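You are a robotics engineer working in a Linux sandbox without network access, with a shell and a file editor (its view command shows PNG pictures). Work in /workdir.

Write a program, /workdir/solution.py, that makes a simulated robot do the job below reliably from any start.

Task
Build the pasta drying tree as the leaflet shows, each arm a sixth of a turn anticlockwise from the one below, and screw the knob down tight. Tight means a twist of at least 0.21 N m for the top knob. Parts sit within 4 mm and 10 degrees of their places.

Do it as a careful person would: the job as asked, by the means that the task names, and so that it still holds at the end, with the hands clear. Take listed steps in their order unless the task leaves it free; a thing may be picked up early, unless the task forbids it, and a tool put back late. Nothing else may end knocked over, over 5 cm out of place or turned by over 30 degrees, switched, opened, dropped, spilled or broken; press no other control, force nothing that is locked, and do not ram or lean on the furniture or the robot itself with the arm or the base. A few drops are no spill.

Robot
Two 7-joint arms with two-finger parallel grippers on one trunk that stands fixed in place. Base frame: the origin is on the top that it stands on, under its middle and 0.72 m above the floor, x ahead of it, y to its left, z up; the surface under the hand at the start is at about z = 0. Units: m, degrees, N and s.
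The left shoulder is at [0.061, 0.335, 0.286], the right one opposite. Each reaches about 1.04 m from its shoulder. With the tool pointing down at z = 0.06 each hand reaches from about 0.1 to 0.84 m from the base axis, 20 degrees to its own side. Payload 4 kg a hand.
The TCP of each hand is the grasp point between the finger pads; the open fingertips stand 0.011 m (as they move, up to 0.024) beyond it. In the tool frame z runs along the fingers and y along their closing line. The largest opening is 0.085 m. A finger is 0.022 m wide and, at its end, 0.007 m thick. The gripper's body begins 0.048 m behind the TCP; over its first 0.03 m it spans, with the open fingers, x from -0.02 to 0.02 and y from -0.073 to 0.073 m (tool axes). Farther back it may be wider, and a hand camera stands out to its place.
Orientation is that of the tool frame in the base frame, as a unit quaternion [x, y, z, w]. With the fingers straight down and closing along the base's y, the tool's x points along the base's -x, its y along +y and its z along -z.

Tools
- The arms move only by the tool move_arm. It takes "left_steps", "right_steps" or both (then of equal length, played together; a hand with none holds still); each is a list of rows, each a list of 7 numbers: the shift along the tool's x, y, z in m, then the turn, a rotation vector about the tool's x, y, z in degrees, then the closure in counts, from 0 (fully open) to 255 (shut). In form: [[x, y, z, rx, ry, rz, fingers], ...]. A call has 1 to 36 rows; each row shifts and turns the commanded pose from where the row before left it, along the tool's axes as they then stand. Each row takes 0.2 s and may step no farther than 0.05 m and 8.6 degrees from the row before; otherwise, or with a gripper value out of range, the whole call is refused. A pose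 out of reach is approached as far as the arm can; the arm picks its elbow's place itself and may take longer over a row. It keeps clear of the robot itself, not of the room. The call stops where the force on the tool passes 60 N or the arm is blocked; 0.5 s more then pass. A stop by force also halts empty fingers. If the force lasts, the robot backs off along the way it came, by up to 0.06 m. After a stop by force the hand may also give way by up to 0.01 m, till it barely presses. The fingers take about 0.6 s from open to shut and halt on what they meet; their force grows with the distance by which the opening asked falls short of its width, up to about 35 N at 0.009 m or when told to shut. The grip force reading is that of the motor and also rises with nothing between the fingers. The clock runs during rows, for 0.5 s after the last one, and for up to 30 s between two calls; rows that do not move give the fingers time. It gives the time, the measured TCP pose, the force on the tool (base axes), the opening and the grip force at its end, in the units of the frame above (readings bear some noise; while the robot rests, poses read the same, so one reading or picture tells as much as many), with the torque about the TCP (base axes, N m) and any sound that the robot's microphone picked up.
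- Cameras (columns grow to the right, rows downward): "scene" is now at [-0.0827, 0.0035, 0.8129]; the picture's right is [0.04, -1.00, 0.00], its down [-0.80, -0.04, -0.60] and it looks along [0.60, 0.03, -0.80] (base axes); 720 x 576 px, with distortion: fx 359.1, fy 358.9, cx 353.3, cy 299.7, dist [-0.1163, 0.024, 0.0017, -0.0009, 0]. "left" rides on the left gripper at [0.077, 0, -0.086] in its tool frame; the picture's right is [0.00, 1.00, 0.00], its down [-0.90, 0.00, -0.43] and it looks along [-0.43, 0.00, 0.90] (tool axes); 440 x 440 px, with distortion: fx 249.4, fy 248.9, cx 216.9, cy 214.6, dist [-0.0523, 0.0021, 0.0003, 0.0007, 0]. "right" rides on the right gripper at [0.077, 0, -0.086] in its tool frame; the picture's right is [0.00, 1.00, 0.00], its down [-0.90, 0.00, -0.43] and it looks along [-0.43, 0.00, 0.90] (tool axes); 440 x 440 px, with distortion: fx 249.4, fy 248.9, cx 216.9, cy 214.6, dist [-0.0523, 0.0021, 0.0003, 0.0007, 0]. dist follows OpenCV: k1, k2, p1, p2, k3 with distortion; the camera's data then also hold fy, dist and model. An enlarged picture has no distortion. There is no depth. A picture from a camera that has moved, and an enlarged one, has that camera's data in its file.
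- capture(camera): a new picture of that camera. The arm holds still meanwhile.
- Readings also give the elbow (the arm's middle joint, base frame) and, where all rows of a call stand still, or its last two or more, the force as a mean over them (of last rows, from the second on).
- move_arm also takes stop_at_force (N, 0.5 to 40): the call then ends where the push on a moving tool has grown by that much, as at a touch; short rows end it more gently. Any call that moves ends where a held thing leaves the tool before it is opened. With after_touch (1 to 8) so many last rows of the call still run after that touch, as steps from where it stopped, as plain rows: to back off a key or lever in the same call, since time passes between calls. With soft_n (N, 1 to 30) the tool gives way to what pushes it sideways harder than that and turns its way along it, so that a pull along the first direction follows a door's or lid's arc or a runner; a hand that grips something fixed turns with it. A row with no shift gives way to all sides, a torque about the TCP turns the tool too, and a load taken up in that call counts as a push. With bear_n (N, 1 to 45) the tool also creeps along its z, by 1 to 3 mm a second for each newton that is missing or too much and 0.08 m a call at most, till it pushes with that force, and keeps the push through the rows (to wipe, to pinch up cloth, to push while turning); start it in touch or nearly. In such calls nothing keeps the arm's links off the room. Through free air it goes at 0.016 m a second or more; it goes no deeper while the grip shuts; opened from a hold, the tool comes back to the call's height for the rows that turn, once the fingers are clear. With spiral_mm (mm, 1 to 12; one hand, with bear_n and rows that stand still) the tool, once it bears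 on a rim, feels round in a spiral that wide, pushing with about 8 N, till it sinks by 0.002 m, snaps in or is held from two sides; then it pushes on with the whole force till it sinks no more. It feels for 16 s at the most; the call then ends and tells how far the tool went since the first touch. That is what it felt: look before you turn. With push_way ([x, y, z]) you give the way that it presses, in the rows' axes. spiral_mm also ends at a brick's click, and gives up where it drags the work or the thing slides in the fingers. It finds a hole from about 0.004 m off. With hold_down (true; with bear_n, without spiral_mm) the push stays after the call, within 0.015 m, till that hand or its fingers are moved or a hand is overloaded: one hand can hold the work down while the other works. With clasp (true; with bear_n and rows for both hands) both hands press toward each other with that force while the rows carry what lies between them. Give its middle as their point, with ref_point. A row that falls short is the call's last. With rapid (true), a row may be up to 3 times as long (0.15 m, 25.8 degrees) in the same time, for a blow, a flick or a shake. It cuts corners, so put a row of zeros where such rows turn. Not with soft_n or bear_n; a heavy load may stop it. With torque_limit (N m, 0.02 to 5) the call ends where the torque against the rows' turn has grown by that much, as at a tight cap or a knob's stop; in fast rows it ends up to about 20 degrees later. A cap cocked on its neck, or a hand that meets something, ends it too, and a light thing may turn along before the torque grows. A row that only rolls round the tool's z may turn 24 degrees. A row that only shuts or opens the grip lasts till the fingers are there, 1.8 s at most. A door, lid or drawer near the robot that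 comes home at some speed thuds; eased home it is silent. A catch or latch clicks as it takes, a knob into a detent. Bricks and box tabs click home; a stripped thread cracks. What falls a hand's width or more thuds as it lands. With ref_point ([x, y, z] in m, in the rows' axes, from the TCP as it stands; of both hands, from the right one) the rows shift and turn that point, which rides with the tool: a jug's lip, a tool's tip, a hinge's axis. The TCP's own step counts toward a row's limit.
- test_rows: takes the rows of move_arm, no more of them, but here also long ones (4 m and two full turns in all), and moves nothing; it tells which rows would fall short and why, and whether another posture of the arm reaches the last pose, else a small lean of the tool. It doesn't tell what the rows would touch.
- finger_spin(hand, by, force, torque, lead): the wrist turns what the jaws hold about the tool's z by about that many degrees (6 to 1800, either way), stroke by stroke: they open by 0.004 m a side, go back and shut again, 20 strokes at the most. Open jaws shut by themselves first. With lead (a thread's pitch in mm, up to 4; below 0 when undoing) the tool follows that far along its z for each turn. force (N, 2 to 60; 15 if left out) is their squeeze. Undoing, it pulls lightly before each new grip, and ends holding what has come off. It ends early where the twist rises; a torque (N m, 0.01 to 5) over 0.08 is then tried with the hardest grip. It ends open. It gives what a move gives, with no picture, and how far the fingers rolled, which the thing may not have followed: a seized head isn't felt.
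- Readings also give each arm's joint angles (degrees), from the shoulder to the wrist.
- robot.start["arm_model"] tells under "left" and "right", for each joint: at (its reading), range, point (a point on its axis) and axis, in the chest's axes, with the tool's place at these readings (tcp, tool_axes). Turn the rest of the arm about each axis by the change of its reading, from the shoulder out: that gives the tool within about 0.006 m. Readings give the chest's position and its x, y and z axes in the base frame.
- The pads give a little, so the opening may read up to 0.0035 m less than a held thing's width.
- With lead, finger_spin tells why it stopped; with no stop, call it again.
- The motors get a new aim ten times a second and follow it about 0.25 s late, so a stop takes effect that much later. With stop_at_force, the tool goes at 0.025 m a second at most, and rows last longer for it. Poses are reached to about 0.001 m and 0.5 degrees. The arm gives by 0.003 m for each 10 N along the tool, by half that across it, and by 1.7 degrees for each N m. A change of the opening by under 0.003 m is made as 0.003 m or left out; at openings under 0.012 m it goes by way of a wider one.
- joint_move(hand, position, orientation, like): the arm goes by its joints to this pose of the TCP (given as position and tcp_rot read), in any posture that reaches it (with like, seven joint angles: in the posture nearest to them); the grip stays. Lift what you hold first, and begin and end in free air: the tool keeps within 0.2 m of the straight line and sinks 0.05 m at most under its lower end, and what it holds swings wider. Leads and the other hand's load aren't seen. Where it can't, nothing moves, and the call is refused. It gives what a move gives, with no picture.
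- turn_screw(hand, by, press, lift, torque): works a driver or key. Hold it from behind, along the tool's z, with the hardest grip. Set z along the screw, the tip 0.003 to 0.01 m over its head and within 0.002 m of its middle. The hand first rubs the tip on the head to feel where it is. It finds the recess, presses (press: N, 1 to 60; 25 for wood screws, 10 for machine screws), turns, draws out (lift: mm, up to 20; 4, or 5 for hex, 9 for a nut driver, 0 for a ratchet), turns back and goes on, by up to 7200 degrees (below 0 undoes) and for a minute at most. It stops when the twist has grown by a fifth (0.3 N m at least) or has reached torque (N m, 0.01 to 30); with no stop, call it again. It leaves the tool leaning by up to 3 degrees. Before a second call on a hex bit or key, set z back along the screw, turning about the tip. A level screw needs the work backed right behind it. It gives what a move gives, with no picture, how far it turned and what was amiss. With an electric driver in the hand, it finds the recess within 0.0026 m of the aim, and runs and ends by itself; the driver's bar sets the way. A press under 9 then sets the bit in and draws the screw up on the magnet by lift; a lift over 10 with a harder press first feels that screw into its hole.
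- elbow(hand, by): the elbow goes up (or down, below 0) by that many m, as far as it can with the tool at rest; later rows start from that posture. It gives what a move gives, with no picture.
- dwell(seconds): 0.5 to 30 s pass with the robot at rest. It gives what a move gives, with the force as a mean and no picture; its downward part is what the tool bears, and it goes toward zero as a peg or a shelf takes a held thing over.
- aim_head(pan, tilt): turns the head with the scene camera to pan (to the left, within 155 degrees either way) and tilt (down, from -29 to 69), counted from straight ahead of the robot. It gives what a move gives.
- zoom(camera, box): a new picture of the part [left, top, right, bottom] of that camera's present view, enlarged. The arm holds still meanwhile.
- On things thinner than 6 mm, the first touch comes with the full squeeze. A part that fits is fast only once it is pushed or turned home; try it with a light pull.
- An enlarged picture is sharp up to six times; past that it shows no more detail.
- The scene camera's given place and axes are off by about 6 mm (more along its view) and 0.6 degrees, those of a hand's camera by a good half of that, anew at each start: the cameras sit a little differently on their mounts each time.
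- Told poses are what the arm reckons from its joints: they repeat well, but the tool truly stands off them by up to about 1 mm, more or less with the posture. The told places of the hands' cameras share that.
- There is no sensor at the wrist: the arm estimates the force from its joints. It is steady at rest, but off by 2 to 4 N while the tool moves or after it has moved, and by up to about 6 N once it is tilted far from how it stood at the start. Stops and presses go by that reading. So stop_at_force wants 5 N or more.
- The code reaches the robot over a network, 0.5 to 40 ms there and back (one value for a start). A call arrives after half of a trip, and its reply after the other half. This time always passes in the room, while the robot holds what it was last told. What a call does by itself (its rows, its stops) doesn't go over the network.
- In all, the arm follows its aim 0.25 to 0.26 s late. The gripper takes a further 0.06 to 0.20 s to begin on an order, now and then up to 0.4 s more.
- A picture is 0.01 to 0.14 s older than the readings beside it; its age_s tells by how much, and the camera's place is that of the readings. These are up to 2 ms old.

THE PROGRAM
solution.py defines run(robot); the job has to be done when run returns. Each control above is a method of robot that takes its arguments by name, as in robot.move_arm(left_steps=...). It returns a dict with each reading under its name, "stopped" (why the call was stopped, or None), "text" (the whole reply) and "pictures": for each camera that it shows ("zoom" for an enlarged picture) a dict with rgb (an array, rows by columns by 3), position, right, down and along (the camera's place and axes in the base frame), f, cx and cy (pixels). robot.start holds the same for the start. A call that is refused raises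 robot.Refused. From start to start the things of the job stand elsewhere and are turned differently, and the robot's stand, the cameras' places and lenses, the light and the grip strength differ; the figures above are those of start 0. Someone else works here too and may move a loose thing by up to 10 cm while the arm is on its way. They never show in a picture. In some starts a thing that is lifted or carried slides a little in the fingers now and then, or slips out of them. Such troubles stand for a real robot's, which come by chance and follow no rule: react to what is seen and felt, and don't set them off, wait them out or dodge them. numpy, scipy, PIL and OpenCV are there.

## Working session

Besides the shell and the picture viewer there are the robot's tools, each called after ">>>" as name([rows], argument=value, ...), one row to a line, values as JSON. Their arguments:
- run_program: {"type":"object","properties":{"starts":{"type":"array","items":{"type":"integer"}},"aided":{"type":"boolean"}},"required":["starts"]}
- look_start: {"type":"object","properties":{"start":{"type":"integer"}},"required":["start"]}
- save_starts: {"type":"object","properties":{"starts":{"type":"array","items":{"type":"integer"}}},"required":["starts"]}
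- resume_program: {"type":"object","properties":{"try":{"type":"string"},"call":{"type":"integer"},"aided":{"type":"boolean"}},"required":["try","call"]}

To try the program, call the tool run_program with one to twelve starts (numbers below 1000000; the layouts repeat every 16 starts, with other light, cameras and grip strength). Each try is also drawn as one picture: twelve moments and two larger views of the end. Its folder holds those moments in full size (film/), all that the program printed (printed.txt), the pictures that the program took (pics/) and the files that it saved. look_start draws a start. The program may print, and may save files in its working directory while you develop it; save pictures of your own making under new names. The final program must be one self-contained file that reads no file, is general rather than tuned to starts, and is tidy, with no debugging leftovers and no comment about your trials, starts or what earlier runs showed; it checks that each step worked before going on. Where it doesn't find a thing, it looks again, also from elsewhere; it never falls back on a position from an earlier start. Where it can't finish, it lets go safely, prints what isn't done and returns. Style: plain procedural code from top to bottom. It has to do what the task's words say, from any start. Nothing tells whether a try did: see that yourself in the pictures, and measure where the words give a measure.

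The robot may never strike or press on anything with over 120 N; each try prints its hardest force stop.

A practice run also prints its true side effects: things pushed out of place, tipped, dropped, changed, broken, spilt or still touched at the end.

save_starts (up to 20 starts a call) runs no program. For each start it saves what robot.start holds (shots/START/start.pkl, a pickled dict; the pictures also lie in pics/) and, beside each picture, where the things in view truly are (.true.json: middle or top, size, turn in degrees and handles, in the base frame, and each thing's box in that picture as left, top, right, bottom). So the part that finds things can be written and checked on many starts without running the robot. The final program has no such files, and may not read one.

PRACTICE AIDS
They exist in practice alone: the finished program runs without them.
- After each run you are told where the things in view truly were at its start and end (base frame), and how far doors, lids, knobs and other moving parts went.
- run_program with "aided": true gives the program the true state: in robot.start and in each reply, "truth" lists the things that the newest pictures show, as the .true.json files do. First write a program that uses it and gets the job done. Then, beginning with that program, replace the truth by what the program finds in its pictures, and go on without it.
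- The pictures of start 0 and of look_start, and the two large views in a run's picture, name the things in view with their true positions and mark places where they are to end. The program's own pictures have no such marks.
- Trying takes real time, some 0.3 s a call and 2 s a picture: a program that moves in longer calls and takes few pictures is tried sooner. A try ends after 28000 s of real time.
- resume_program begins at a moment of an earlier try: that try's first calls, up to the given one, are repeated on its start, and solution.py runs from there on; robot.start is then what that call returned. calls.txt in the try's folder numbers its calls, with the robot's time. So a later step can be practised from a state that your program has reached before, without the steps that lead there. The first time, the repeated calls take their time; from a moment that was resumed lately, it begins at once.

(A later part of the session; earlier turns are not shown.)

```bash
cd /workdir && cat src/d_plan.py
```

```text
# ---------------------------------------------------------------- keeping clear

MAT_HALF = np.array([0.14, 0.13])
MAT_TOP = 0.008
FOOT_TOP = 0.0255
CRADLES = np.array([(x, y, 0.018) for xs, ys in (((0.019, -0.038), (-0.113, -0.078)), ((0.049, -0.064), (-0.036, -0.016)))
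                    for x in xs for y in ys])    # the posts on the left mat that hold column and spindle
SPINDLE_BEDS = np.array([(0.049, -0.026, 0.016), (-0.064, -0.026, 0.016)])
SWIVELS, FLIPS = grid(np.arange(-75.0, 76, 15), [1, -1])


def support(points, inset=-0.002):
    """The height of what a thing would lie on at these points: table, mat or foot."""
    height = np.zeros(points.shape[:-1])
    for T in world["mats"]:
        height[(MAT_HALF - abs((points - T[:3, 3]) @ T[:3, :2])).min(-1) > inset] = MAT_TOP
    for bed in carry(world["mats"][0], SPINDLE_BEDS):
        height[norm(points[..., :2] - bed[:2], axis=-1) < 0.008] = bed[2]
    for foot in world["built"][:1]:
        height[norm(points[..., :2] - foot["pose"][:2, 3], axis=-1) < 0.08 - inset] = FOOT_TOP
    return height


def ground(points):
    """The height to stay above, with room for furniture behind and beside the work."""
    off = points - world["middle"]
    return np.where((off[..., 0] < -0.54) | (abs(off[..., 1]) > 0.67), 0.25, support(points))


def obstacles(without=None):
    """All that stands on the table, as balls."""
    parts = [bulk(p["kind"], p["pose"]) for p in world["loose"] + world["built"] if p is not without]
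    return np.vstack([world["fixed"], balls(carry(world["mats"][0], CRADLES), 0.007)] + parts)


def body_of(hand):
    """An arm as it stands now, with what it holds, as balls."""
    found, load = [arm_balls(hand, joints(hand), opening(hand))], arms[hand]["load"]
    if load:
        found.append(bulk(load["kind"], tool(hand) @ load["held"]))
    return np.vstack(found)


def load_of(hand):
    load = arms[hand]["load"]
    return bulk(load["kind"], load["held"]) if load else None


def hand_room(T, gap, things, load=None):
    """The free room round the hand, and round its load, at each of the tool poses T."""
    middle, half, radius = hand_boxes(gap)
    probes = hand_balls(gap, 1.0)
    if load is not None:
        probes = np.vstack([probes, load])
    points = carry(T, probes[:, :3])
    room = (points[..., 2] - probes[:, 3] - ground(points)).min(-1)
    for i, local in enumerate(carry(inv(T), things[:, :3])):
        near = norm(local + 0.1 * Z, axis=1) < 0.27 + things[:, 3]
        if room[i] > 0 and near.any():
            local, size = local[near], things[near, 3:]
            out = np.maximum(abs(local[:, None] - middle) - half, 0)
            room[i] = min(room[i], (np.sqrt((out * out).sum(2)) - radius - size).min())
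            if load is not None:
                room[i] = min(room[i], (cdist(local, load[:, :3]) - load[:, 3] - size).min())
    return room


def link_room(hand, places, things):
    """The free room round upper arm and forearm."""
    points = link_points(places)[..., 2:, :]
    room = (points[..., 2] - LINK_RADII[2:] - np.maximum(ground(points), 0.045)).min(-1)
    own = norm(things[:, :2] - arms[hand]["points"][0, :2], axis=1) < 0.002
    tall = things[(things[:, 2] + things[:, 3] > 0.045) & ~own]
    gaps = (cdist(points.reshape(-1, 3), tall[:, :3]) - tall[:, 3]).min(1).reshape(points.shape[:-1])
    return np.minimum(room, (gaps - LINK_RADII[2:]).min(-1))


def postures(hand, paths):
    """Joint angles for each path of tool poses in each posture, and how awkward they are."""
    q = inverse(hand, paths[:, None], SWIVELS[:, None], FLIPS[:, None])
    least = spare(hand, q).min(-1)
    straight = abs(q[..., 5]).min(-1)
    jump = abs(np.diff(q, axis=2)).max(axis=(2, 3), initial=0)
    cost = (np.maximum(28 - least, 0) / 8) ** 2 + (np.maximum(25 - straight, 0) / 8) ** 2 + (SWIVELS / 40) ** 2
    return q, np.where((least > 6) & (straight > 6) & (jump < 50), cost, np.inf)


def options(hand, paths, gap, things, margin, load=None, start=None):
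    """For each path, the best posture in which the arm keeps clear, and its cost (inf for none).

    The hand has to keep a margin at each pose of the path; the way from start adds to the cost.
    """
    q, cost = postures(hand, paths)
    if start is not None:
        cost = cost + abs(q[:, :, 0] - start).max(-1) / 70
    for i in np.flatnonzero(np.isfinite(cost).any(1)):
        if (hand_room(paths[i], gap, things, load) < margin).any():
            cost[i] = np.inf
            continue
        some = np.flatnonzero(np.isfinite(cost[i]))
        room = link_room(hand, forward(hand, q[i, some])[1], things).min(1)
        cost[i, some] += np.where(room > 0.01, np.maximum(0.05 - room, 0) * 60, np.inf)
    best = cost.argmin(1)
    rows = np.arange(len(paths))
    return q[rows, best], cost[rows, best]


def exact(hand, q, T):
    """The joint angles near q that put the tool at T."""
    def error(x):
        miss = inv(T) @ forward(hand, x)[0]
        return np.concatenate([miss[:3, 3], 0.2 * Rotation.from_matrix(miss[:3, :3]).as_rotvec(), 2e-5 * (x - q)])
    return least_squares(error, q, max_nfev=8).x


def way_room(hand, a, b, things):
    """The free room along the straight way in joint angles from a to b, at steps that are closest at its ends."""
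    sweep = abs(b - a) @ [0.8, 0.8, 0.6, 0.6, 0.4, 0.4, 0.15]
    share = np.linspace(0, 1, int(np.radians(sweep) / 0.02) + 2)
    T, places = forward(hand, a + np.outer(share - 0.12 * np.sin(2 * np.pi * share), b - a))
    return np.minimum(link_room(hand, places, things) + 0.01, hand_room(T, opening(hand), things, load_of(hand)))


def find_way(hand, goal, things):
    """Joint angles to pass on the way to goal, found by growing a tree from each end; None if none."""
    start = joints(hand)
    ends = min(way_room(hand, q, q, things).min() for q in (start, goal))
    margin = min(0.02, ends - 0.003)

    def clear(a, b):
        return way_room(hand, a, b, things).min() >= margin

    if clear(start, goal):
        return [start, goal]
    random = np.random.default_rng(0)
    low, high = arms[hand]["limits"].T
    trees = [[[start]], [[goal]]]
    for trial in range(400):
        share = random.uniform()
        spread = np.array([30, 25, 30, 25, 30, 30, 30]) * min(0.5 + trial / 60, 2)
        via = start + share * (goal - start) + random.normal(size=7) * spread + [0, -12, 0, -8, 0, 0, 0]
        via = np.clip(via, low + 10, high - 10)
        if way_room(hand, via, via, things).min() < margin + 0.01:
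            continue
        reached = []
        for tree in trees:
            nearest = min(tree, key=lambda way: norm(way[-1] - via))
            if clear(nearest[-1], via):
                tree.append(nearest + [via])
                reached.append(tree[-1])
        if len(reached) == 2:
            way, short = reached[0] + reached[1][-2::-1], [start]
            i = 0
            while i < len(way) - 1:
                i = next(j for j in range(len(way) - 1, i, -1) if j == i + 1 or clear(way[i], way[j]))
                short.append(way[i])
            return short
    return None


# ---------------------------------------------------------------- moving

def counts(gap):
    return float(np.clip(255 * (1 - gap / OPEN), 0, 255))


def set_fingers(hand, gap):
    arms[hand]["asked"] = gap
    note(now["robot"].move_arm(**{hand + "_steps": [[0] * 6 + [counts(gap)]]}))


def glide(hand, goal, step=0.04, **how):
    """Moves the tool straight to goal; tells why the move was stopped, if it was.

    The rows start from the pose last commanded, which the arm holds only to about a millimetre.
    """
    start, aim = tool(hand), arms[hand]["aim"]
    if aim is not None and apart(aim, start)[0] < 0.002:
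        miss = inv(aim) @ start
        start = aim @ nudge(0.3 * np.concatenate([miss[:3, 3], Rotation.from_matrix(miss[:3, :3]).as_rotvec()]))
    R, way = start[:3, :3], goal[:3, 3] - start[:3, 3]
    spin = Rotation.from_matrix(R.T @ goal[:3, :3]).as_rotvec()
    count = int(np.clip(np.ceil(max(norm(way) / step, np.degrees(norm(spin)) / 7)), 1, 36))
    rows = []
    for _ in range(count):
        rows.append([*(R.T @ way / count).tolist(), *np.degrees(spin / count).tolist(), counts(arms[hand]["asked"])])
        R = R @ Rotation.from_rotvec(spin / count).as_matrix()
    stopped = note(now["robot"].move_arm(**{hand + "_steps": rows}, **how))["stopped"]
    arms[hand]["aim"] = None if stopped else goal
    return stopped


def settle(hand, goal):
    """Moves the tool to goal through free air, and once more if it misses it."""
    for _ in range(3):
        stopped = glide(hand, goal)
        if stopped:
            raise Setback(f"a move was stopped ({stopped})")
        distance, angle = apart(tool(hand), goal)
        if distance < 0.001 and angle < 0.7:
            break


def swing(hand, a, b):
    """Goes from joint angles a to b, in pieces so short that the robot's own way is the one planned."""
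    T = forward(hand, np.linspace(a, b, 9))[0]
    places = T[:, :3, 3]
    bulge = norm(places - np.linspace(places[0], places[-1], 9), axis=1).max()
    sinking = min(places[0, 2], places[-1, 2]) - places[:, 2].min()
    tipping = np.degrees(norm(np.diff(T[:, 2, :3], axis=0), axis=1).sum())
    if bulge < 0.06 and sinking < 0.03 and tipping < (50 if arms[hand]["load"] else 100):
        arms[hand]["aim"] = None
        try:
            reply = note(now["robot"].joint_move(hand=hand, position=places[-1].tolist(), like=b.tolist(),
                                                 orientation=Rotation.from_matrix(T[-1, :3, :3]).as_quat().tolist()))
        except now["robot"].Refused as refusal:
            if abs(b - a).max() < 10:
                raise Setback(f"a move was refused ({refusal})")
        else:
            if reply["stopped"]:
                raise Setback(f"a move was stopped ({reply['stopped']})")
            return
    swing(hand, a, (a + b) / 2)
    swing(hand, (a + b) / 2, b)


def make_way(hand, keep_out):
    """Moves an empty hand aside if its arm is near any of the balls keep_out."""
    def room(q):
        body = arm_balls(hand, q, opening(hand))[3:]
        return (cdist(body[:, :3], keep_out[:, :3]) - body[:, 3:] - keep_out[:, 3]).min()

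    if arms[hand]["load"] or room(joints(hand)) > 0.04:
        return
    shoulder = arms[hand]["points"][1]
    outward = np.sign(shoulder[1])
    bearing, reach, height, azimuth = grid(outward * np.arange(-20, 81, 20), [0.36, 0.48], [0.26, 0.4], [0, 90, 180, 270])
    places = turn(Z, bearing)[:, :3, 0] * reach[:, None] + shoulder * [1, 1, 0] + height[:, None] * Z
    paths = (pose(place=places) @ pointing(azimuth, 0))[:, None]
    things = np.vstack([obstacles(), body_of(OTHER[hand])])
    q, cost = options(hand, paths, opening(hand), things, 0.04, start=joints(hand))
    for i in np.argsort(cost)[:np.isfinite(cost).sum()]:
        way = find_way(hand, q[i, 0], things) if room(q[i, 0]) > 0.06 else None
        if way:
            for a, b in zip(way, way[1:]):
                swing(hand, a, b)
            return


def travel(hand, goal, q):
    """Brings the tool to goal; q holds the joint angles there and on the path that is to follow."""
    target = exact(hand, q[0], goal)
    way = find_way(hand, target, obstacles()) or [target]
    swept = [x for a, b in zip(way, way[1:]) for x in np.linspace(a, b, 6)] + list(q)
    keep_out = [arm_balls(hand, x, opening(hand))[3:] for x in swept]
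    if arms[hand]["load"]:
        keep_out += [bulk(arms[hand]["load"]["kind"], forward(hand, x)[0] @ arms[hand]["load"]["held"]) for x in swept]
    make_way(OTHER[hand], np.vstack(keep_out))
    way = find_way(hand, target, np.vstack([obstacles(), body_of(OTHER[hand])]))
    if not way:
        raise Setback("no clear way for the arm")
    for a, b in zip(way, way[1:]):
        swing(hand, a, b)


def get_clear(hand):
    """Draws a hand up or back if it is close to anything."""
    things = np.vstack([obstacles(), body_of(OTHER[hand])])

    def room(poses):
        return hand_room(poses, opening(hand), things, load_of(hand))

    T, steps = tool(hand), np.linspace(0.015, 0.075, 5)
    if room(T[None])[0] < 0.015:
        way = max([shift(z=steps) @ T, T @ shift(z=-steps)], key=lambda poses: np.minimum(room(poses), 0.02).sum())
        glide(hand, way[-1], step=0.015)
```

```bash
cd /workdir && cat src/e_vision.py src/f_find.py
```

```text
# ---------------------------------------------------------------- pictures

def sample(image, pixels, outside=0):
    return cv2.remap(image, pixels.astype(np.float32), None, cv2.INTER_LINEAR, borderValue=(outside,) * 3)


def with_gradients(view):
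    smooth = cv2.GaussianBlur(view["rgb"].astype(np.float32), (0, 0), 1.1)
    gradient = [cv2.Sobel(smooth, cv2.CV_32F, *d, scale=1 / 8) for d in ((1, 0), (0, 1))]
    return dict(view, smooth=smooth, gradient=gradient, edges={})


def make_view(picture, hand=None):
    """A picture with its gradients, its camera's corrected pose and the hands that may hide things."""
    axes = np.array([picture["right"], picture["down"], picture["along"]]).T
    told = pose(Rotation.from_matrix(axes).as_matrix(), picture["position"])
    return with_gradients(dict(rgb=picture["rgb"], hand=hand, told=told, pose=told @ arms[hand]["mount"] if hand else told,
                               f=picture["f"], centre=np.array([picture["cx"], picture["cy"]]),
                               hands=[(tool(h), opening(h)) for h in HANDS]))


def halved(view):
    """A view at half its size, in which faint and soft edges stand out better."""
    rgb = cv2.resize(view["rgb"], None, fx=0.5, fy=0.5, interpolation=cv2.INTER_AREA)
    return with_gradients(dict(view, rgb=rgb, f=view["f"] / 2, centre=view["centre"] / 2 - 0.25))


def project(view, points):
    c = carry(inv(view["pose"]), points)
    return c[..., :2] / np.maximum(c[..., 2:], 1e-3) * view["f"] + view["centre"]


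def zoom(camera, box):
    picture = note(now["robot"].zoom(camera=camera, box=[int(v) for v in box]))["pictures"]["zoom"]
    return make_view(picture, camera if camera in HANDS else None)


def close_up(hand, point, radius):
    """An enlarged picture from a hand's camera of all within radius of a point."""
    lens = now["robot"].start["pictures"][hand]
    size = lens["rgb"].shape[0]
    c = carry(inv(tool(hand) @ CAMERA @ arms[hand]["mount"]), point[None])[0]
    slope = c[:2] / max(c[2], 0.02)
    middle = slope * (1 + lens["dist"][0] * min(slope @ slope, 2)) * lens["f"] + [lens["cx"], lens["cy"]]
    half = np.clip(lens["f"] * radius / max(c[2], 0.02), size / 12, size / 2 - 1)
    middle = np.clip(middle, half, size - half)
    return zoom(hand, [*(middle - half), *(middle + half)])


def unhidden(view, points):
    """Which points are inside the picture and not behind a hand."""
    pixels = project(view, points)
    seen = ((pixels > 3) & (pixels < np.array(view["rgb"].shape[1::-1]) - 4)).all(1)
    for T, gap in view["hands"]:
        middle, half, radius = (v[:10] for v in hand_boxes(gap))
        eye = carry(inv(T), view["pose"][None, :3, 3])[0]
        ray = (carry(inv(T), points) - eye)[:, None] + 1e-9
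        size = half + radius[:, None] + 0.0007
        one, two = (middle - size - eye) / ray, (middle + size - eye) / ray
        enter, leave = np.minimum(one, two).max(2), np.maximum(one, two).min(2)
        seen &= ~((enter < leave) & (enter < 1) & (enter > 0.1)).any(1)
    return seen


# ---------------------------------------------------------------- fitting shapes to edges

def outline(view, shape, T, most=500):
    """Points and directions, in the part's frame, of the edges that a view shows of a shape at T."""
    eye = (inv(T) @ view["pose"])[:3, 3]
    points, ways, one, two = np.concatenate([s["edges"] for s in shape], 1)
    sight = eye - points
    front, also = np.einsum("ij,ij->i", sight, one) > 0, np.einsum("ij,ij->i", sight, two) > 0
    keep = np.flatnonzero((front != also) | (front & (np.einsum("ij,ij->i", one, two) < 0.92)))
    keep = keep[unhidden(view, carry(T, points[keep]))]
    keep = keep[np.linspace(0, len(keep) - 1, min(len(keep), most)).astype(int)]
    rays = points[keep, None] + unit(sight[keep])[:, None] * np.linspace(0.018, 0.22, 20)[:, None] ** 2
    keep = keep[~inside(shape, rays).any(1)]
    return points[keep], ways[keep]


def edge_normals(view, T, points, ways):
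    pixels = project(view, carry(T, points))
    return pixels, unit(project(view, carry(T, points + 1e-4 * ways)) - pixels)[:, ::-1] * [1, -1]


def nearest_edges(view, pixels, normals, reach):
    """How far across each model edge the likeliest edge of the picture lies, and how clear it is."""
    steps = np.arange(-np.ceil(2 * reach) - 2, np.ceil(2 * reach) + 3)
    gx, gy = (sample(g, pixels[:, None] + steps[:, None] * normals[:, None]) for g in view["gradient"])
    nx, ny = normals.T[:, :, None, None]
    across = norm(gx * nx + gy * ny, axis=2)
    clean = np.maximum(across - norm(gx * ny - gy * nx, axis=2), 0)[:, 1:-1]
    before, here, after = across[:, :-2], across[:, 1:-1], across[:, 2:]
    strength = np.where((here > before) & (here >= after), clean ** 2 / (clean ** 2 + 2.0 ** 2), 0)
    offset = steps[1:-1] + 0.5 * (before - after) / np.minimum(before - 2 * here + after, -1e-6)
    best = (strength * np.exp(-0.5 * (steps[1:-1] / reach) ** 2)).argmax(1)
    rows = np.arange(len(pixels))
    return offset[rows, best] * (strength[rows, best] > 0), strength[rows, best]


def fit(views, shape, T, give, prior=None, reach=4.0, resting=()):
    """Refines a pose until the shape's edges lie on the pictures' edges; gives it with a score up to 1.

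    give: how far the pose may stray from prior, across and along its axis (m), in tilt and spin (degrees).
    resting: points of the part that keep their height.
    """
    prior = T if prior is None else prior
    across, along, tilt, spin = give
    stiffness = np.diag(1 / np.array([across, across, along, *np.radians([tilt, tilt, spin])]) ** 2)
    for point in resting:
        lift = np.concatenate([prior[2, :3], np.cross(point, prior[2, :3])]) / 0.0002
        stiffness += np.outer(lift, lift)
    score = 0.0
    for width in [*np.geomspace(reach, 1.2, 6), 1.2, 1.2]:
        off = inv(prior) @ T
        H = stiffness.copy()
        g = -stiffness @ np.concatenate([off[:3, 3], Rotation.from_matrix(off[:3, :3]).as_rotvec()])
        hits = []
        for view in views:
            points, ways = outline(view, shape, T)
            if len(points) < 12:
                continue
            pixels, normals = edge_normals(view, T, points, ways)
            offset, strength = nearest_edges(view, pixels, normals, width)
            M = inv(view["pose"]) @ T
            c = carry(M, points)
            slope = np.column_stack([normals, -(normals * c[:, :2]).sum(1) / c[:, 2]]) * view["f"] / c[:, 2:]
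            slope = slope @ M[:3, :3]
            J = np.hstack([slope, np.cross(points, slope)])
            weight = strength / (1 + (2 * offset / width) ** 2) / width ** 2
            H += J.T @ (J * weight[:, None])
            g += J.T @ (weight * offset)
            hits.append(strength * np.exp(-0.5 * offset ** 2))
        if not hits:
            return T, 0.0
        T = T @ nudge(np.linalg.solve(H, g))
        score = np.concatenate(hits).mean()
    return T, score


def edge_maps(view, scale):
    """How clear an edge of each of eight directions is at each pixel of the picture made smaller."""
    if scale not in view["edges"]:
        small = cv2.resize(view["rgb"].astype(np.float32), None, fx=1 / scale, fy=1 / scale, interpolation=cv2.INTER_AREA)
        small = cv2.GaussianBlur(small, (0, 0), 0.8)
        gx, gy = (cv2.Sobel(small, cv2.CV_32F, *d, scale=1 / 8) for d in ((1, 0), (0, 1)))
        across = np.array([norm(gx * np.cos(a) + gy * np.sin(a), axis=2) for a in np.arange(8) * np.pi / 8])
        clean = np.maximum(across - 1.5 * np.roll(across, 4, 0), 0)
        view["edges"][scale] = np.array([cv2.GaussianBlur(c / (c + 4), (0, 0), 0.7) for c in clean], np.float32)
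    return view["edges"][scale]


def slide(view, shape, guesses, radius, grain):
    """Slides each guessed pose across a view by up to radius; gives them best first, and their grain in pixels."""
    depth = carry(inv(view["pose"]), guesses[:1, :3, 3])[0, 2]
    scale = int(np.clip(round(grain * view["f"] / max(depth, 0.02)), 1, 4))
    maps = edge_maps(view, scale)
    span = int(min(radius * view["f"] / max(depth, 0.02) / scale, 120)) + 1
    maps = np.pad(maps, ((0, 0), (span, span), (span, span)))
    ranked = []
    for T in guesses:
        points, ways = outline(view, shape, T, 220)
        if len(points) < 12:
            continue
        pixels, normals = edge_normals(view, T, points, ways)
        bins = np.round(np.arctan2(normals[:, 1], normals[:, 0]) * 8 / np.pi).astype(int) % 8
        votes = np.zeros((2 * span + 1, 2 * span + 1), np.float32)
        for b, (u, v) in zip(bins, ((pixels + 0.5) / scale).astype(int)):
            votes += maps[b, v:v + 2 * span + 1, u:u + 2 * span + 1]
        v, u = np.unravel_index(votes.argmax(), votes.shape)
        distance = carry(inv(view["pose"]) @ T, points)[:, 2].mean()
        way = view["pose"][:3, :2] @ [u - span, v - span] * scale * distance / view["f"]
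        ranked.append((votes.max() / (len(points) + 10), pose(place=way) @ T))
    return [T for _, T in sorted(ranked, key=lambda r: -r[0])], scale


def search(view, shape, guesses, radius, give):
    """The best fit of a shape within radius of any of the guessed poses, with its score."""
    poses, scale = slide(view, shape, guesses, radius, 0.0005)
    fits = [fit([view], shape, T, give, reach=1.5 + scale) for T in poses[:4]]
    return max(fits, key=lambda f: f[1], default=(guesses[0], 0.0))


# ---------------------------------------------------------------- finding things by their colour

def whole_view(camera):
    height, width = now["robot"].start["pictures"][camera]["rgb"].shape[:2]
    return zoom(camera, [0, 0, width, height])


def colour_map(view, colour):
    """Up to 1, how blue or grey each pixel is, or how much paler or darker than what is round it."""
    red, _, blue = np.moveaxis(np.log(view["smooth"] + 4), 2, 0)
    warmth = red - blue
    warmth -= np.median(np.append(warmth[warmth > 0.3], 0.6)) - 0.6    # the room's wood shows the light's cast
    if colour == "blue":
        return np.clip((-0.22 - warmth) / 0.1, -1, 1)
    if colour == "grey":
        return np.clip((0.26 - abs(warmth)) / 0.08, -1, 1)
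    green = np.ascontiguousarray(view["rgb"][..., 1])
    around = cv2.medianBlur(green, 2 * int(0.04 * view["f"] / view["pose"][2, 3]) + 1)
    paler = np.log((green + 4.0) / (around + 4.0)) / 0.25
    if colour == "pale":
        return np.clip(paler, 0, 1) * np.clip((warmth + 0.35) / 0.15, 0, 1)
    return np.clip(-paler, 0, 1) * np.clip((warmth - 0.05) / 0.2, 0, 1)


def colour_at(views, colour, points, screens):
    """The mean colour value at a grid of points, of the views in which no hand or ball hides them."""
    total, count = 0, 0
    for view in views:
        clear = np.ones(view["rgb"].shape[:2], np.float32)
        depths = carry(inv(view["pose"]), screens[:, :3])[:, 2]
        for pixel, depth, radius in zip(project(view, screens[:, :3]), depths, screens[:, 3]):
            if depth > 0.16:
                cv2.circle(clear, pixel.astype(int).tolist(), int(1.15 * radius * view["f"] / depth) + 1, 0, -1)
        pixels = project(view, points)
        seen = sample(clear, pixels)
        seen[seen > 0] *= unhidden(view, points[seen > 0]) * (3 if view["hand"] else 1)
        total, count = total + seen * sample(colour_map(view, colour).astype(np.float32), pixels), count + seen
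    return total / np.maximum(count, 1)


def stencil(half_length, half_width, corner, margin, height, count=50):
    """Points and their weights on a line inside a rounded rectangle and on one outside it."""
    x, y = grid(*[np.arange(-h - 2 * margin, h + 2 * margin, margin / 4) for h in (half_length, half_width)])
    beyond = np.column_stack([abs(x) - half_length + corner, abs(y) - half_width + corner])
    distance = norm(np.maximum(beyond, 0), axis=1) + np.minimum(beyond.max(1), 0) - corner
    lines = []
    for sign in (1, -1):
        line = np.flatnonzero(abs(distance + sign * margin) < margin / 7)
        line = np.random.default_rng(0).permutation(line)[:count]
        lines.append(np.column_stack([x[line], y[line], height + 0 * line, 0 * line + sign / len(line)]))
    return np.vstack(lines)


def scan(views, colour, marks, yaws, middle, half, pitch, screens):
    """Tries a stencil at all yaws and all places within half of middle; gives the best ones with their votes."""
    span, size = int(norm(marks[:, :2], axis=1).max() / pitch) + 1, 2 * int(half / pitch) + 1
    steps = (np.arange(size + 2 * span) - span - size // 2) * pitch
    x, y = np.meshgrid(middle[0] + steps, middle[1] + steps, indexing="ij")
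    maps = {z: colour_at(views, colour, np.stack([x, y, z + 0 * x], -1), screens) for z in set(marks[:, 2])}
    votes = np.zeros((len(yaws), size, size), np.float32)
    for k, yaw in enumerate(yaws):
        cells = np.round(carry(turn(Z, yaw), marks[:, :3])[:, :2] / pitch).astype(int) + span
        for (i, j), (z, weight) in zip(cells, marks[:, 2:].tolist()):
            votes[k] += weight * maps[z][i:i + size, j:j + size]
    best = votes.max(0)
    peaks = np.argwhere((best == cv2.dilate(best, np.ones((9, 9), np.uint8))) & (best > 0.3))
    peaks = sorted(peaks.tolist(), key=lambda p: -best[p[0], p[1]])
    return [(best[i, j], upright((x[i + span, 0], y[0, j + span], 0), yaws[votes[:, i, j].argmax()])) for i, j in peaks]


def leaflet_marks():
    """The leaflet's stencil: its base plate, and the board that slopes back from the plate's front."""
    plate = stencil(0.0965, 0.21, 0, 0.016, 0)
    y, z = grid([-0.228, -0.195, -0.1, 0, 0.1, 0.195, 0.228], [0.08, 0.16, 0.245])
    weights = np.where(abs(y) > 0.21, -1 / 12, 1 / 30)
    return np.vstack([plate, np.column_stack([0.0965 - 0.575 * z, y, z, weights])]) * [1, 1, 1, 2 / 3]


# ---------------------------------------------------------------- the layout

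def calibrate(hand):
    """Measures how the camera sits on the hand, from the finger pads in its picture."""
    set_fingers(hand, OPEN)
    pads, T = pad_edges(opening(hand)), tool(hand)
    views = [close_up(hand, point, radius) for point, radius in
             zip(carry(T, np.array([[0, 0, -0.01], [0, 0.045, -0.008], [0, -0.045, -0.008]])), (0.08, 0.033, 0.033))]
    for view in views:
        view["hands"] = []
    camera, give = views[0]["pose"], (0.01, 0.01, 0.4, 0.4)
    seen = search(views[0], pads, pose(place=np.outer([0, -4, 4, -8, 8], camera[:3, 2]) / 1000) @ T, 0.014, give)[0]
    seen, score = fit(views[1:], pads, seen, give, prior=T)
    if score < 0.55:
        raise Setback(f"the {hand} camera does not make out its fingers")
    arms[hand]["mount"] = inv(views[0]["told"]) @ T @ inv(seen) @ camera


def robot_balls():
    posts = [chain([*arm["points"][0, :2], 0], [*arm["points"][0, :2], arm["points"][1, 2]], 0.06, 0.04)
             for arm in arms.values()]
    return np.vstack(posts + [chain((0, 0, 0), now["robot"].start["pictures"]["scene"]["position"], 0.05, 0.04)])


def find_layout():
    """Finds the two mats and the leaflet."""
    views = [whole_view(camera) for camera in ("scene", *HANDS)]
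    screens = np.vstack([robot_balls()] + [body_of(hand) for hand in HANDS])
    region, yaws = ((0.3, 0), 0.8, 0.008, screens), np.arange(-45, 45, 3)
    mats = []
    for vote, T in scan(views, "blue", stencil(*MAT_HALF, 0.01, 0.016, MAT_TOP), yaws, *region):
        if vote > 0.8 and all(apart(T, other)[0] > 0.25 for other in mats):
            mats.append(T)
    leaflets = scan(views[:1], "grey", leaflet_marks(), yaws, *region)
    if len(mats) < 2 or not leaflets or leaflets[0][0] < 0.9:
        raise Setback("the mats and the leaflet are not all in view")
    world["mats"] = sorted(mats[:2], key=lambda T: -T[1, 3])
    world["middle"] = (mats[0] + mats[1])[:3, 3] / 2
    y, z = grid(np.linspace(-0.2, 0.2, 15), np.linspace(0, 0.25, 11))
    board = carry(leaflets[0][1], np.column_stack([0.085 - 0.575 * z, y, z]))
    world["fixed"] = np.vstack([robot_balls(), balls(board, 0.028)])
    world["doubts"] = [T[:3, 3] for T in world["mats"]] + [world["middle"]]


# ---------------------------------------------------------------- the loose parts

def all_round(step):
    return turn(Z, np.arange(0, 360, step))


def lengthwise(middle, height, rolls):
    """A long part's poses as it lies along x either way round, from its middle's pose with x along it."""
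    slides, yaws, rolls = grid([0, -0.028, 0.028], [0, 180], rolls)
    return shift(slides, 0, height) @ turn(Z, yaws) @ turn(X, rolls) @ inv(middle)


FLIP = turn(X, 180)
LONG = ("column", "spindle", "arm")
MIDDLES = {"foot": np.eye(4), "column": shift(z=0.0575) @ turn(Y, -90), "spindle": shift(z=0.0745) @ turn(Y, -90),
           "arm": shift(x=0.073), "ring": np.eye(4), "knob": shift(z=0.019)}
RESTS = {    # the ways in which a part may lie at a place, each as a set of guesses
    "foot": [shift(z=SOCKET_TOP) @ turn(Z, np.arange(0, 60, 6))],
    "column": [lengthwise(MIDDLES["column"], 0.015, [0, 20, 40])],
    "spindle": [lengthwise(MIDDLES["spindle"], 0.013, [0, 20, 40])],
    "arm": [lengthwise(MIDDLES["arm"], 0.007, [0]), lengthwise(MIDDLES["arm"], 0.011, [-60, -30, 30, 60, 90])],
    "ring": [shift(z=[0.007]), np.concatenate([shift(z=0.008) @ all_round(24) @ turn(X, tilt) for tilt in (24, 36)]),
             shift(z=0.0125) @ all_round(20)[:9] @ turn(X, 90)],
    "knob": [shift(z=[0.0]), shift(z=[0.038]) @ FLIP, shift(z=0.015) @ all_round(15) @ turn(X, 82) @ inv(MIDDLES["knob"]),
             shift(z=0.02) @ all_round(45) @ turn(X, 20) @ inv(MIDDLES["knob"])],
}
LOOKS = [    # colour, stencil, yaws, least vote, the parts that look like that, and the radius of a close-up
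    ("grey", stencil(0.08, 0.08, 0.08, 0.016, 0.02), [0], 1.0, ["foot"], 0.05),
    ("pale", stencil(0.0575, 0.015, 0, 0.008, 0.022), np.arange(0, 180, 3), 0.55, ["column"], 0.1),
    ("pale", stencil(0.087, 0.0055, 0.0055, 0.005, 0.016), np.arange(0, 180, 2), 0.35, ["arm", "spindle"], 0.125),
    ("dark", stencil(0.014, 0.014, 0.014, 0.006, 0.018), [0], 0.3, ["ring", "knob"], 0.045),
]
FREE = (0.006, 0.006, 15, 25)


def misses(part):
    """How often a hand has come up empty at the place of a loose part."""
    body = bulk(part["kind"], part["pose"])[:, :3]
    return sum(norm(body - T[:3, 3], axis=1).min() < 0.035 for T in world["misses"])


def missing(kind):
    """How many parts of a kind are not built in, not held and not known to lie somewhere."""
    known = (world["built"] + [part for part in world["loose"] if misses(part) < 2]
             + [arm["load"] for arm in arms.values() if arm["load"]])
    return sum(k == kind for k, _ in [("foot", 0)] + STEPS) - sum(part["kind"] == kind for part in known)


def doubt(place):
    """Forgets the loose parts round a place, so that the next survey looks there."""
    world["loose"] = [p for p in world["loose"] if norm((p["pose"] @ MIDDLES[p["kind"]])[:2, 3] - place[:2]) > 0.13]
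    world["doubts"].append(place)


def on_table(points):
    off = points - world["middle"]
    return (abs(off[..., 0] + 0.19) < 0.41) & (abs(off[..., 1]) < 0.62)


def surface(kind):
    return np.concatenate([s["edges"][0] for s in SHAPES[kind]])


def grounded(view, kind, T):
    """The lowest pose near T in which a part rests on what is under it and looks much the same in a view."""
    middle = T @ MIDDLES[kind]
    sight, turns = middle[:3, 3] - view["pose"][:3, 3], [pose(middle[:3, :3])]
    if abs(T[2, 2]) > 0.96:
        turns.append(turn(Z, heading(T)) @ (FLIP if T[2, 2] < 0 else np.eye(4)))
    if kind in LONG:
        turns = np.concatenate([turn(unit(np.cross(Z, middle[:3, 0])), np.arange(-6, 6.1, 0.5)) @ R for R in turns])
    middles = pose(place=middle[:3, 3]) @ np.array(turns)
    for _ in range(2):
        points = carry(middles @ inv(MIDDLES[kind]), surface(kind)[::2])
        gaps = (points[..., 2] - support(points, 0.003)).min(1) - FOOT_TOP * (kind == "foot")
        middles = pose(place=np.outer(gaps / abs(sight[2]), sight)) @ middles
    return middles[middles[:, 2, 3].argmin()] @ inv(MIDDLES[kind])


def fit_lying(view, kind, T, reach):
    resting = carry(MIDDLES[kind], np.outer([-0.07, 0.07] if kind in LONG else [0], X))
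    return fit([view], SHAPES[kind], grounded(view, kind, T), FREE, reach=reach, resting=resting)[0]


def likeness(view, kind, T):
    """Up to 1, how well the edges of a part at T show, in the mean and in their rarest direction."""
    points, ways = outline(view, SHAPES[kind], T)
    if len(points) < 12:
        return 0.0
    pixels, normals = edge_normals(view, T, points, ways)
    offset, strength = nearest_edges(view, pixels, normals, 1.2)
    hits = strength * np.exp(-0.5 * offset ** 2)
    weights = (normals @ np.linalg.eigh(normals.T @ normals)[1][:, 0]) ** 4
    return np.sqrt(hits.mean() * min(hits.mean(), weights @ hits / weights.sum()))


def coloured_like(view, kind, T):
    """Whether the picture shows the part's steel, pale wood or dark wood inside its outline."""
    points, _, one, two = np.concatenate([s["edges"] for s in SHAPES[kind]], 1)
    inner = project(view, carry(T, points - 0.0015 * unit(one + two)))
    red, green, blue = np.median(np.log(sample(view["smooth"], inner[None])[0] + 4), 0) - world["wood"]
    if kind in ("foot", "spindle"):
        return red - blue < -0.45
    return red - blue > -0.55 and (green > 0.1 if kind in LONG else green < 0.55)


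def resting_at(place, kinds):
    """The ways in which parts of these kinds may lie at a place, as pairs of a kind and guesses."""
    base = shift(z=support(place[None, :3, 3])[0]) @ place
    return [(kind, base @ guesses) for kind in kinds for guesses in RESTS[kind]]


def identify(view, candidates, radius):
    """Which of the candidates, slid by up to radius, a view shows: score, kind and pose."""
    small, best = halved(view), (0, 0.0, None, None)
    for kind, guesses in candidates:
        poses, scale = slide(small, SHAPES[kind], guesses, radius, 0.0008)
        for T in poses[:5]:
            T = fit_lying(small, kind, fit_lying(small, kind, T, 1.5 + scale), 2.0)
            score = likeness(small, kind, T)
            if kind == "ring" and abs(T[2, 2]) < 0.5:    # on its rim it is a mere rectangle, like much else
                score -= 0.12
            merit = (score - 0.25) * np.sqrt(len(outline(view, SHAPES[kind], T)[0]))
            if merit > best[0] and coloured_like(view, kind, T):
                best = (merit, score, kind, T)
    _, score, kind, T = best
    return score, kind, grounded(view, kind, fit_lying(view, kind, T, 2.0)) if kind else None


def is_known(points, reach):
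    """Whether most of these points are within reach of what is known to stand on the table."""
    known = obstacles(without=next(iter(world["built"]), None))
    return (cdist(points, known[:, :3]) < known[:, 3] + reach).any(1).mean() > 0.5


def note_part(hand, mark, kinds, radius):
    """Takes a close look at a mark and notes the part that lies there; tells whether there is one."""
    view = close_up(hand, mark[:3, 3] + 0.02 * Z, radius)
    score, kind, T = identify(view, resting_at(mark, kinds), 0.024)
    if score < (0.47 if kind == "spindle" else 0.52) or unhidden(view, carry(T, surface(kind))).mean() < 0.8:
        return False
    if kind == "foot":
        world["built"].append(dict(kind=kind, pose=upright([*T[:2, 3], SOCKET_TOP], heading(T))))
    elif not is_known(bulk(kind, T)[:, :3], 0):
        world["loose"].append(dict(kind=kind, pose=T))
    return True


def look_over(hand):
    """Measures the mat under a hand's camera, and notes the parts in view that are not known yet."""
    view, spot = whole_view(hand), tool(hand)[:2, 3]
    colours = np.log(view["smooth"].reshape(-1, 3) + 4)
    world["wood"] = np.median(colours[colours[:, 0] - colours[:, 2] > 0.3], 0)
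    for i, mat in enumerate(world["mats"]):
        if norm(mat[:2, 3] - spot) < 0.2 and len(outline(view, SHAPES["mat"], mat)[0]) > 200:
            T, score = search(view, SHAPES["mat"], mat @ turn(Z, [0, -2, 2, -4, 4]), 0.025, (0.02, 0.0003, 0.02, 3))
            if score > 0.5:
                world["mats"][i] = upright(T[:3, 3] * [1, 1, 0], heading(T))
    screens = np.vstack([world["fixed"]] + [body_of(h) for h in HANDS]
                        + [bulk(p["kind"], p["pose"]) for p in world["built"][1:]])
    for colour, marks, yaws, least, kinds, radius in LOOKS:
        blanks = 0
        wanted = any(missing(kind) > 0 for kind in kinds)
        for vote, mark in scan([view], colour, marks, yaws, spot, 0.4, 0.0025, screens) if wanted else ():
            points = carry(mark, marks[marks[:, 3] > 0, :3])
            if vote < least or blanks > 4 or all(missing(kind) <= 0 for kind in kinds):
                break
            if on_table(points).all() and unhidden(view, points).all() and ("foot" in kinds or not is_known(points, 0.006)):
                blanks += not note_part(hand, mark, kinds, radius)
    return view


def hover(spot, height=0.33):
    """Brings an empty hand's camera to look down on a spot; tells which hand."""
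    azimuth, tilt, rise = grid(np.arange(0, 360, 30), [0, -20, 20], [0, 0.12])
    paths = (pose(place=spot) @ pointing(azimuth, tilt) @ shift(-0.03, 0, -height - rise))[:, None]
    plans = []
    for hand in HANDS:
        if not arms[hand]["load"]:
            q, cost = options(hand, paths, OPEN, obstacles(), 0.04, start=joints(hand))
            cost += abs(tilt) / 15 + 15 * rise
            plans.append((cost.min(), hand, paths[cost.argmin(), 0], q[cost.argmin()]))
    cost, hand, goal, q = min(plans, key=lambda p: p[0])
    if not np.isfinite(cost):
        raise Setback("no hand gets over the place")
    set_fingers(hand, OPEN)
    travel(hand, goal, q)
    make_way(OTHER[hand], chain(spot, spot + 0.25 * Z, 0.15, 0.1))
    return hand


def survey():
    """Looks down on the places in doubt, then on the rest of the table, till every part is accounted for."""
    places = world["doubts"] or [T[:3, 3] for T in world["mats"]]
    world["doubts"] = []
    x, y = grid(np.arange(-0.52, 0.17, 0.04), np.arange(-0.58, 0.59, 0.04))
    unseen = world["middle"] + np.column_stack([x, y, 0 * x])
    unseen = unseen[cdist(unseen, world["fixed"][:, :3] * [1, 1, 0]).min(1) > 0.07]
    unseen = unseen[np.argsort(cdist(unseen, places).min(1))]
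    while len(unseen) and any(missing(kind) > 0 for kind in RESTS):
        spot = places.pop(0) * [1, 1, 0] if places else unseen[0]
        unseen = unseen[norm(unseen - spot, axis=1) > 0.07]
        try:
            view = look_over(hover(spot))
        except Setback:
            for hand in HANDS:
                get_clear(hand)
            continue
        seen = np.all([unhidden(view, unseen + 0.05 * way) for way in (X, Y, -X, -Y)], 0)
        unseen = unseen[~seen | (norm(unseen - spot, axis=1) > 0.25)]
```

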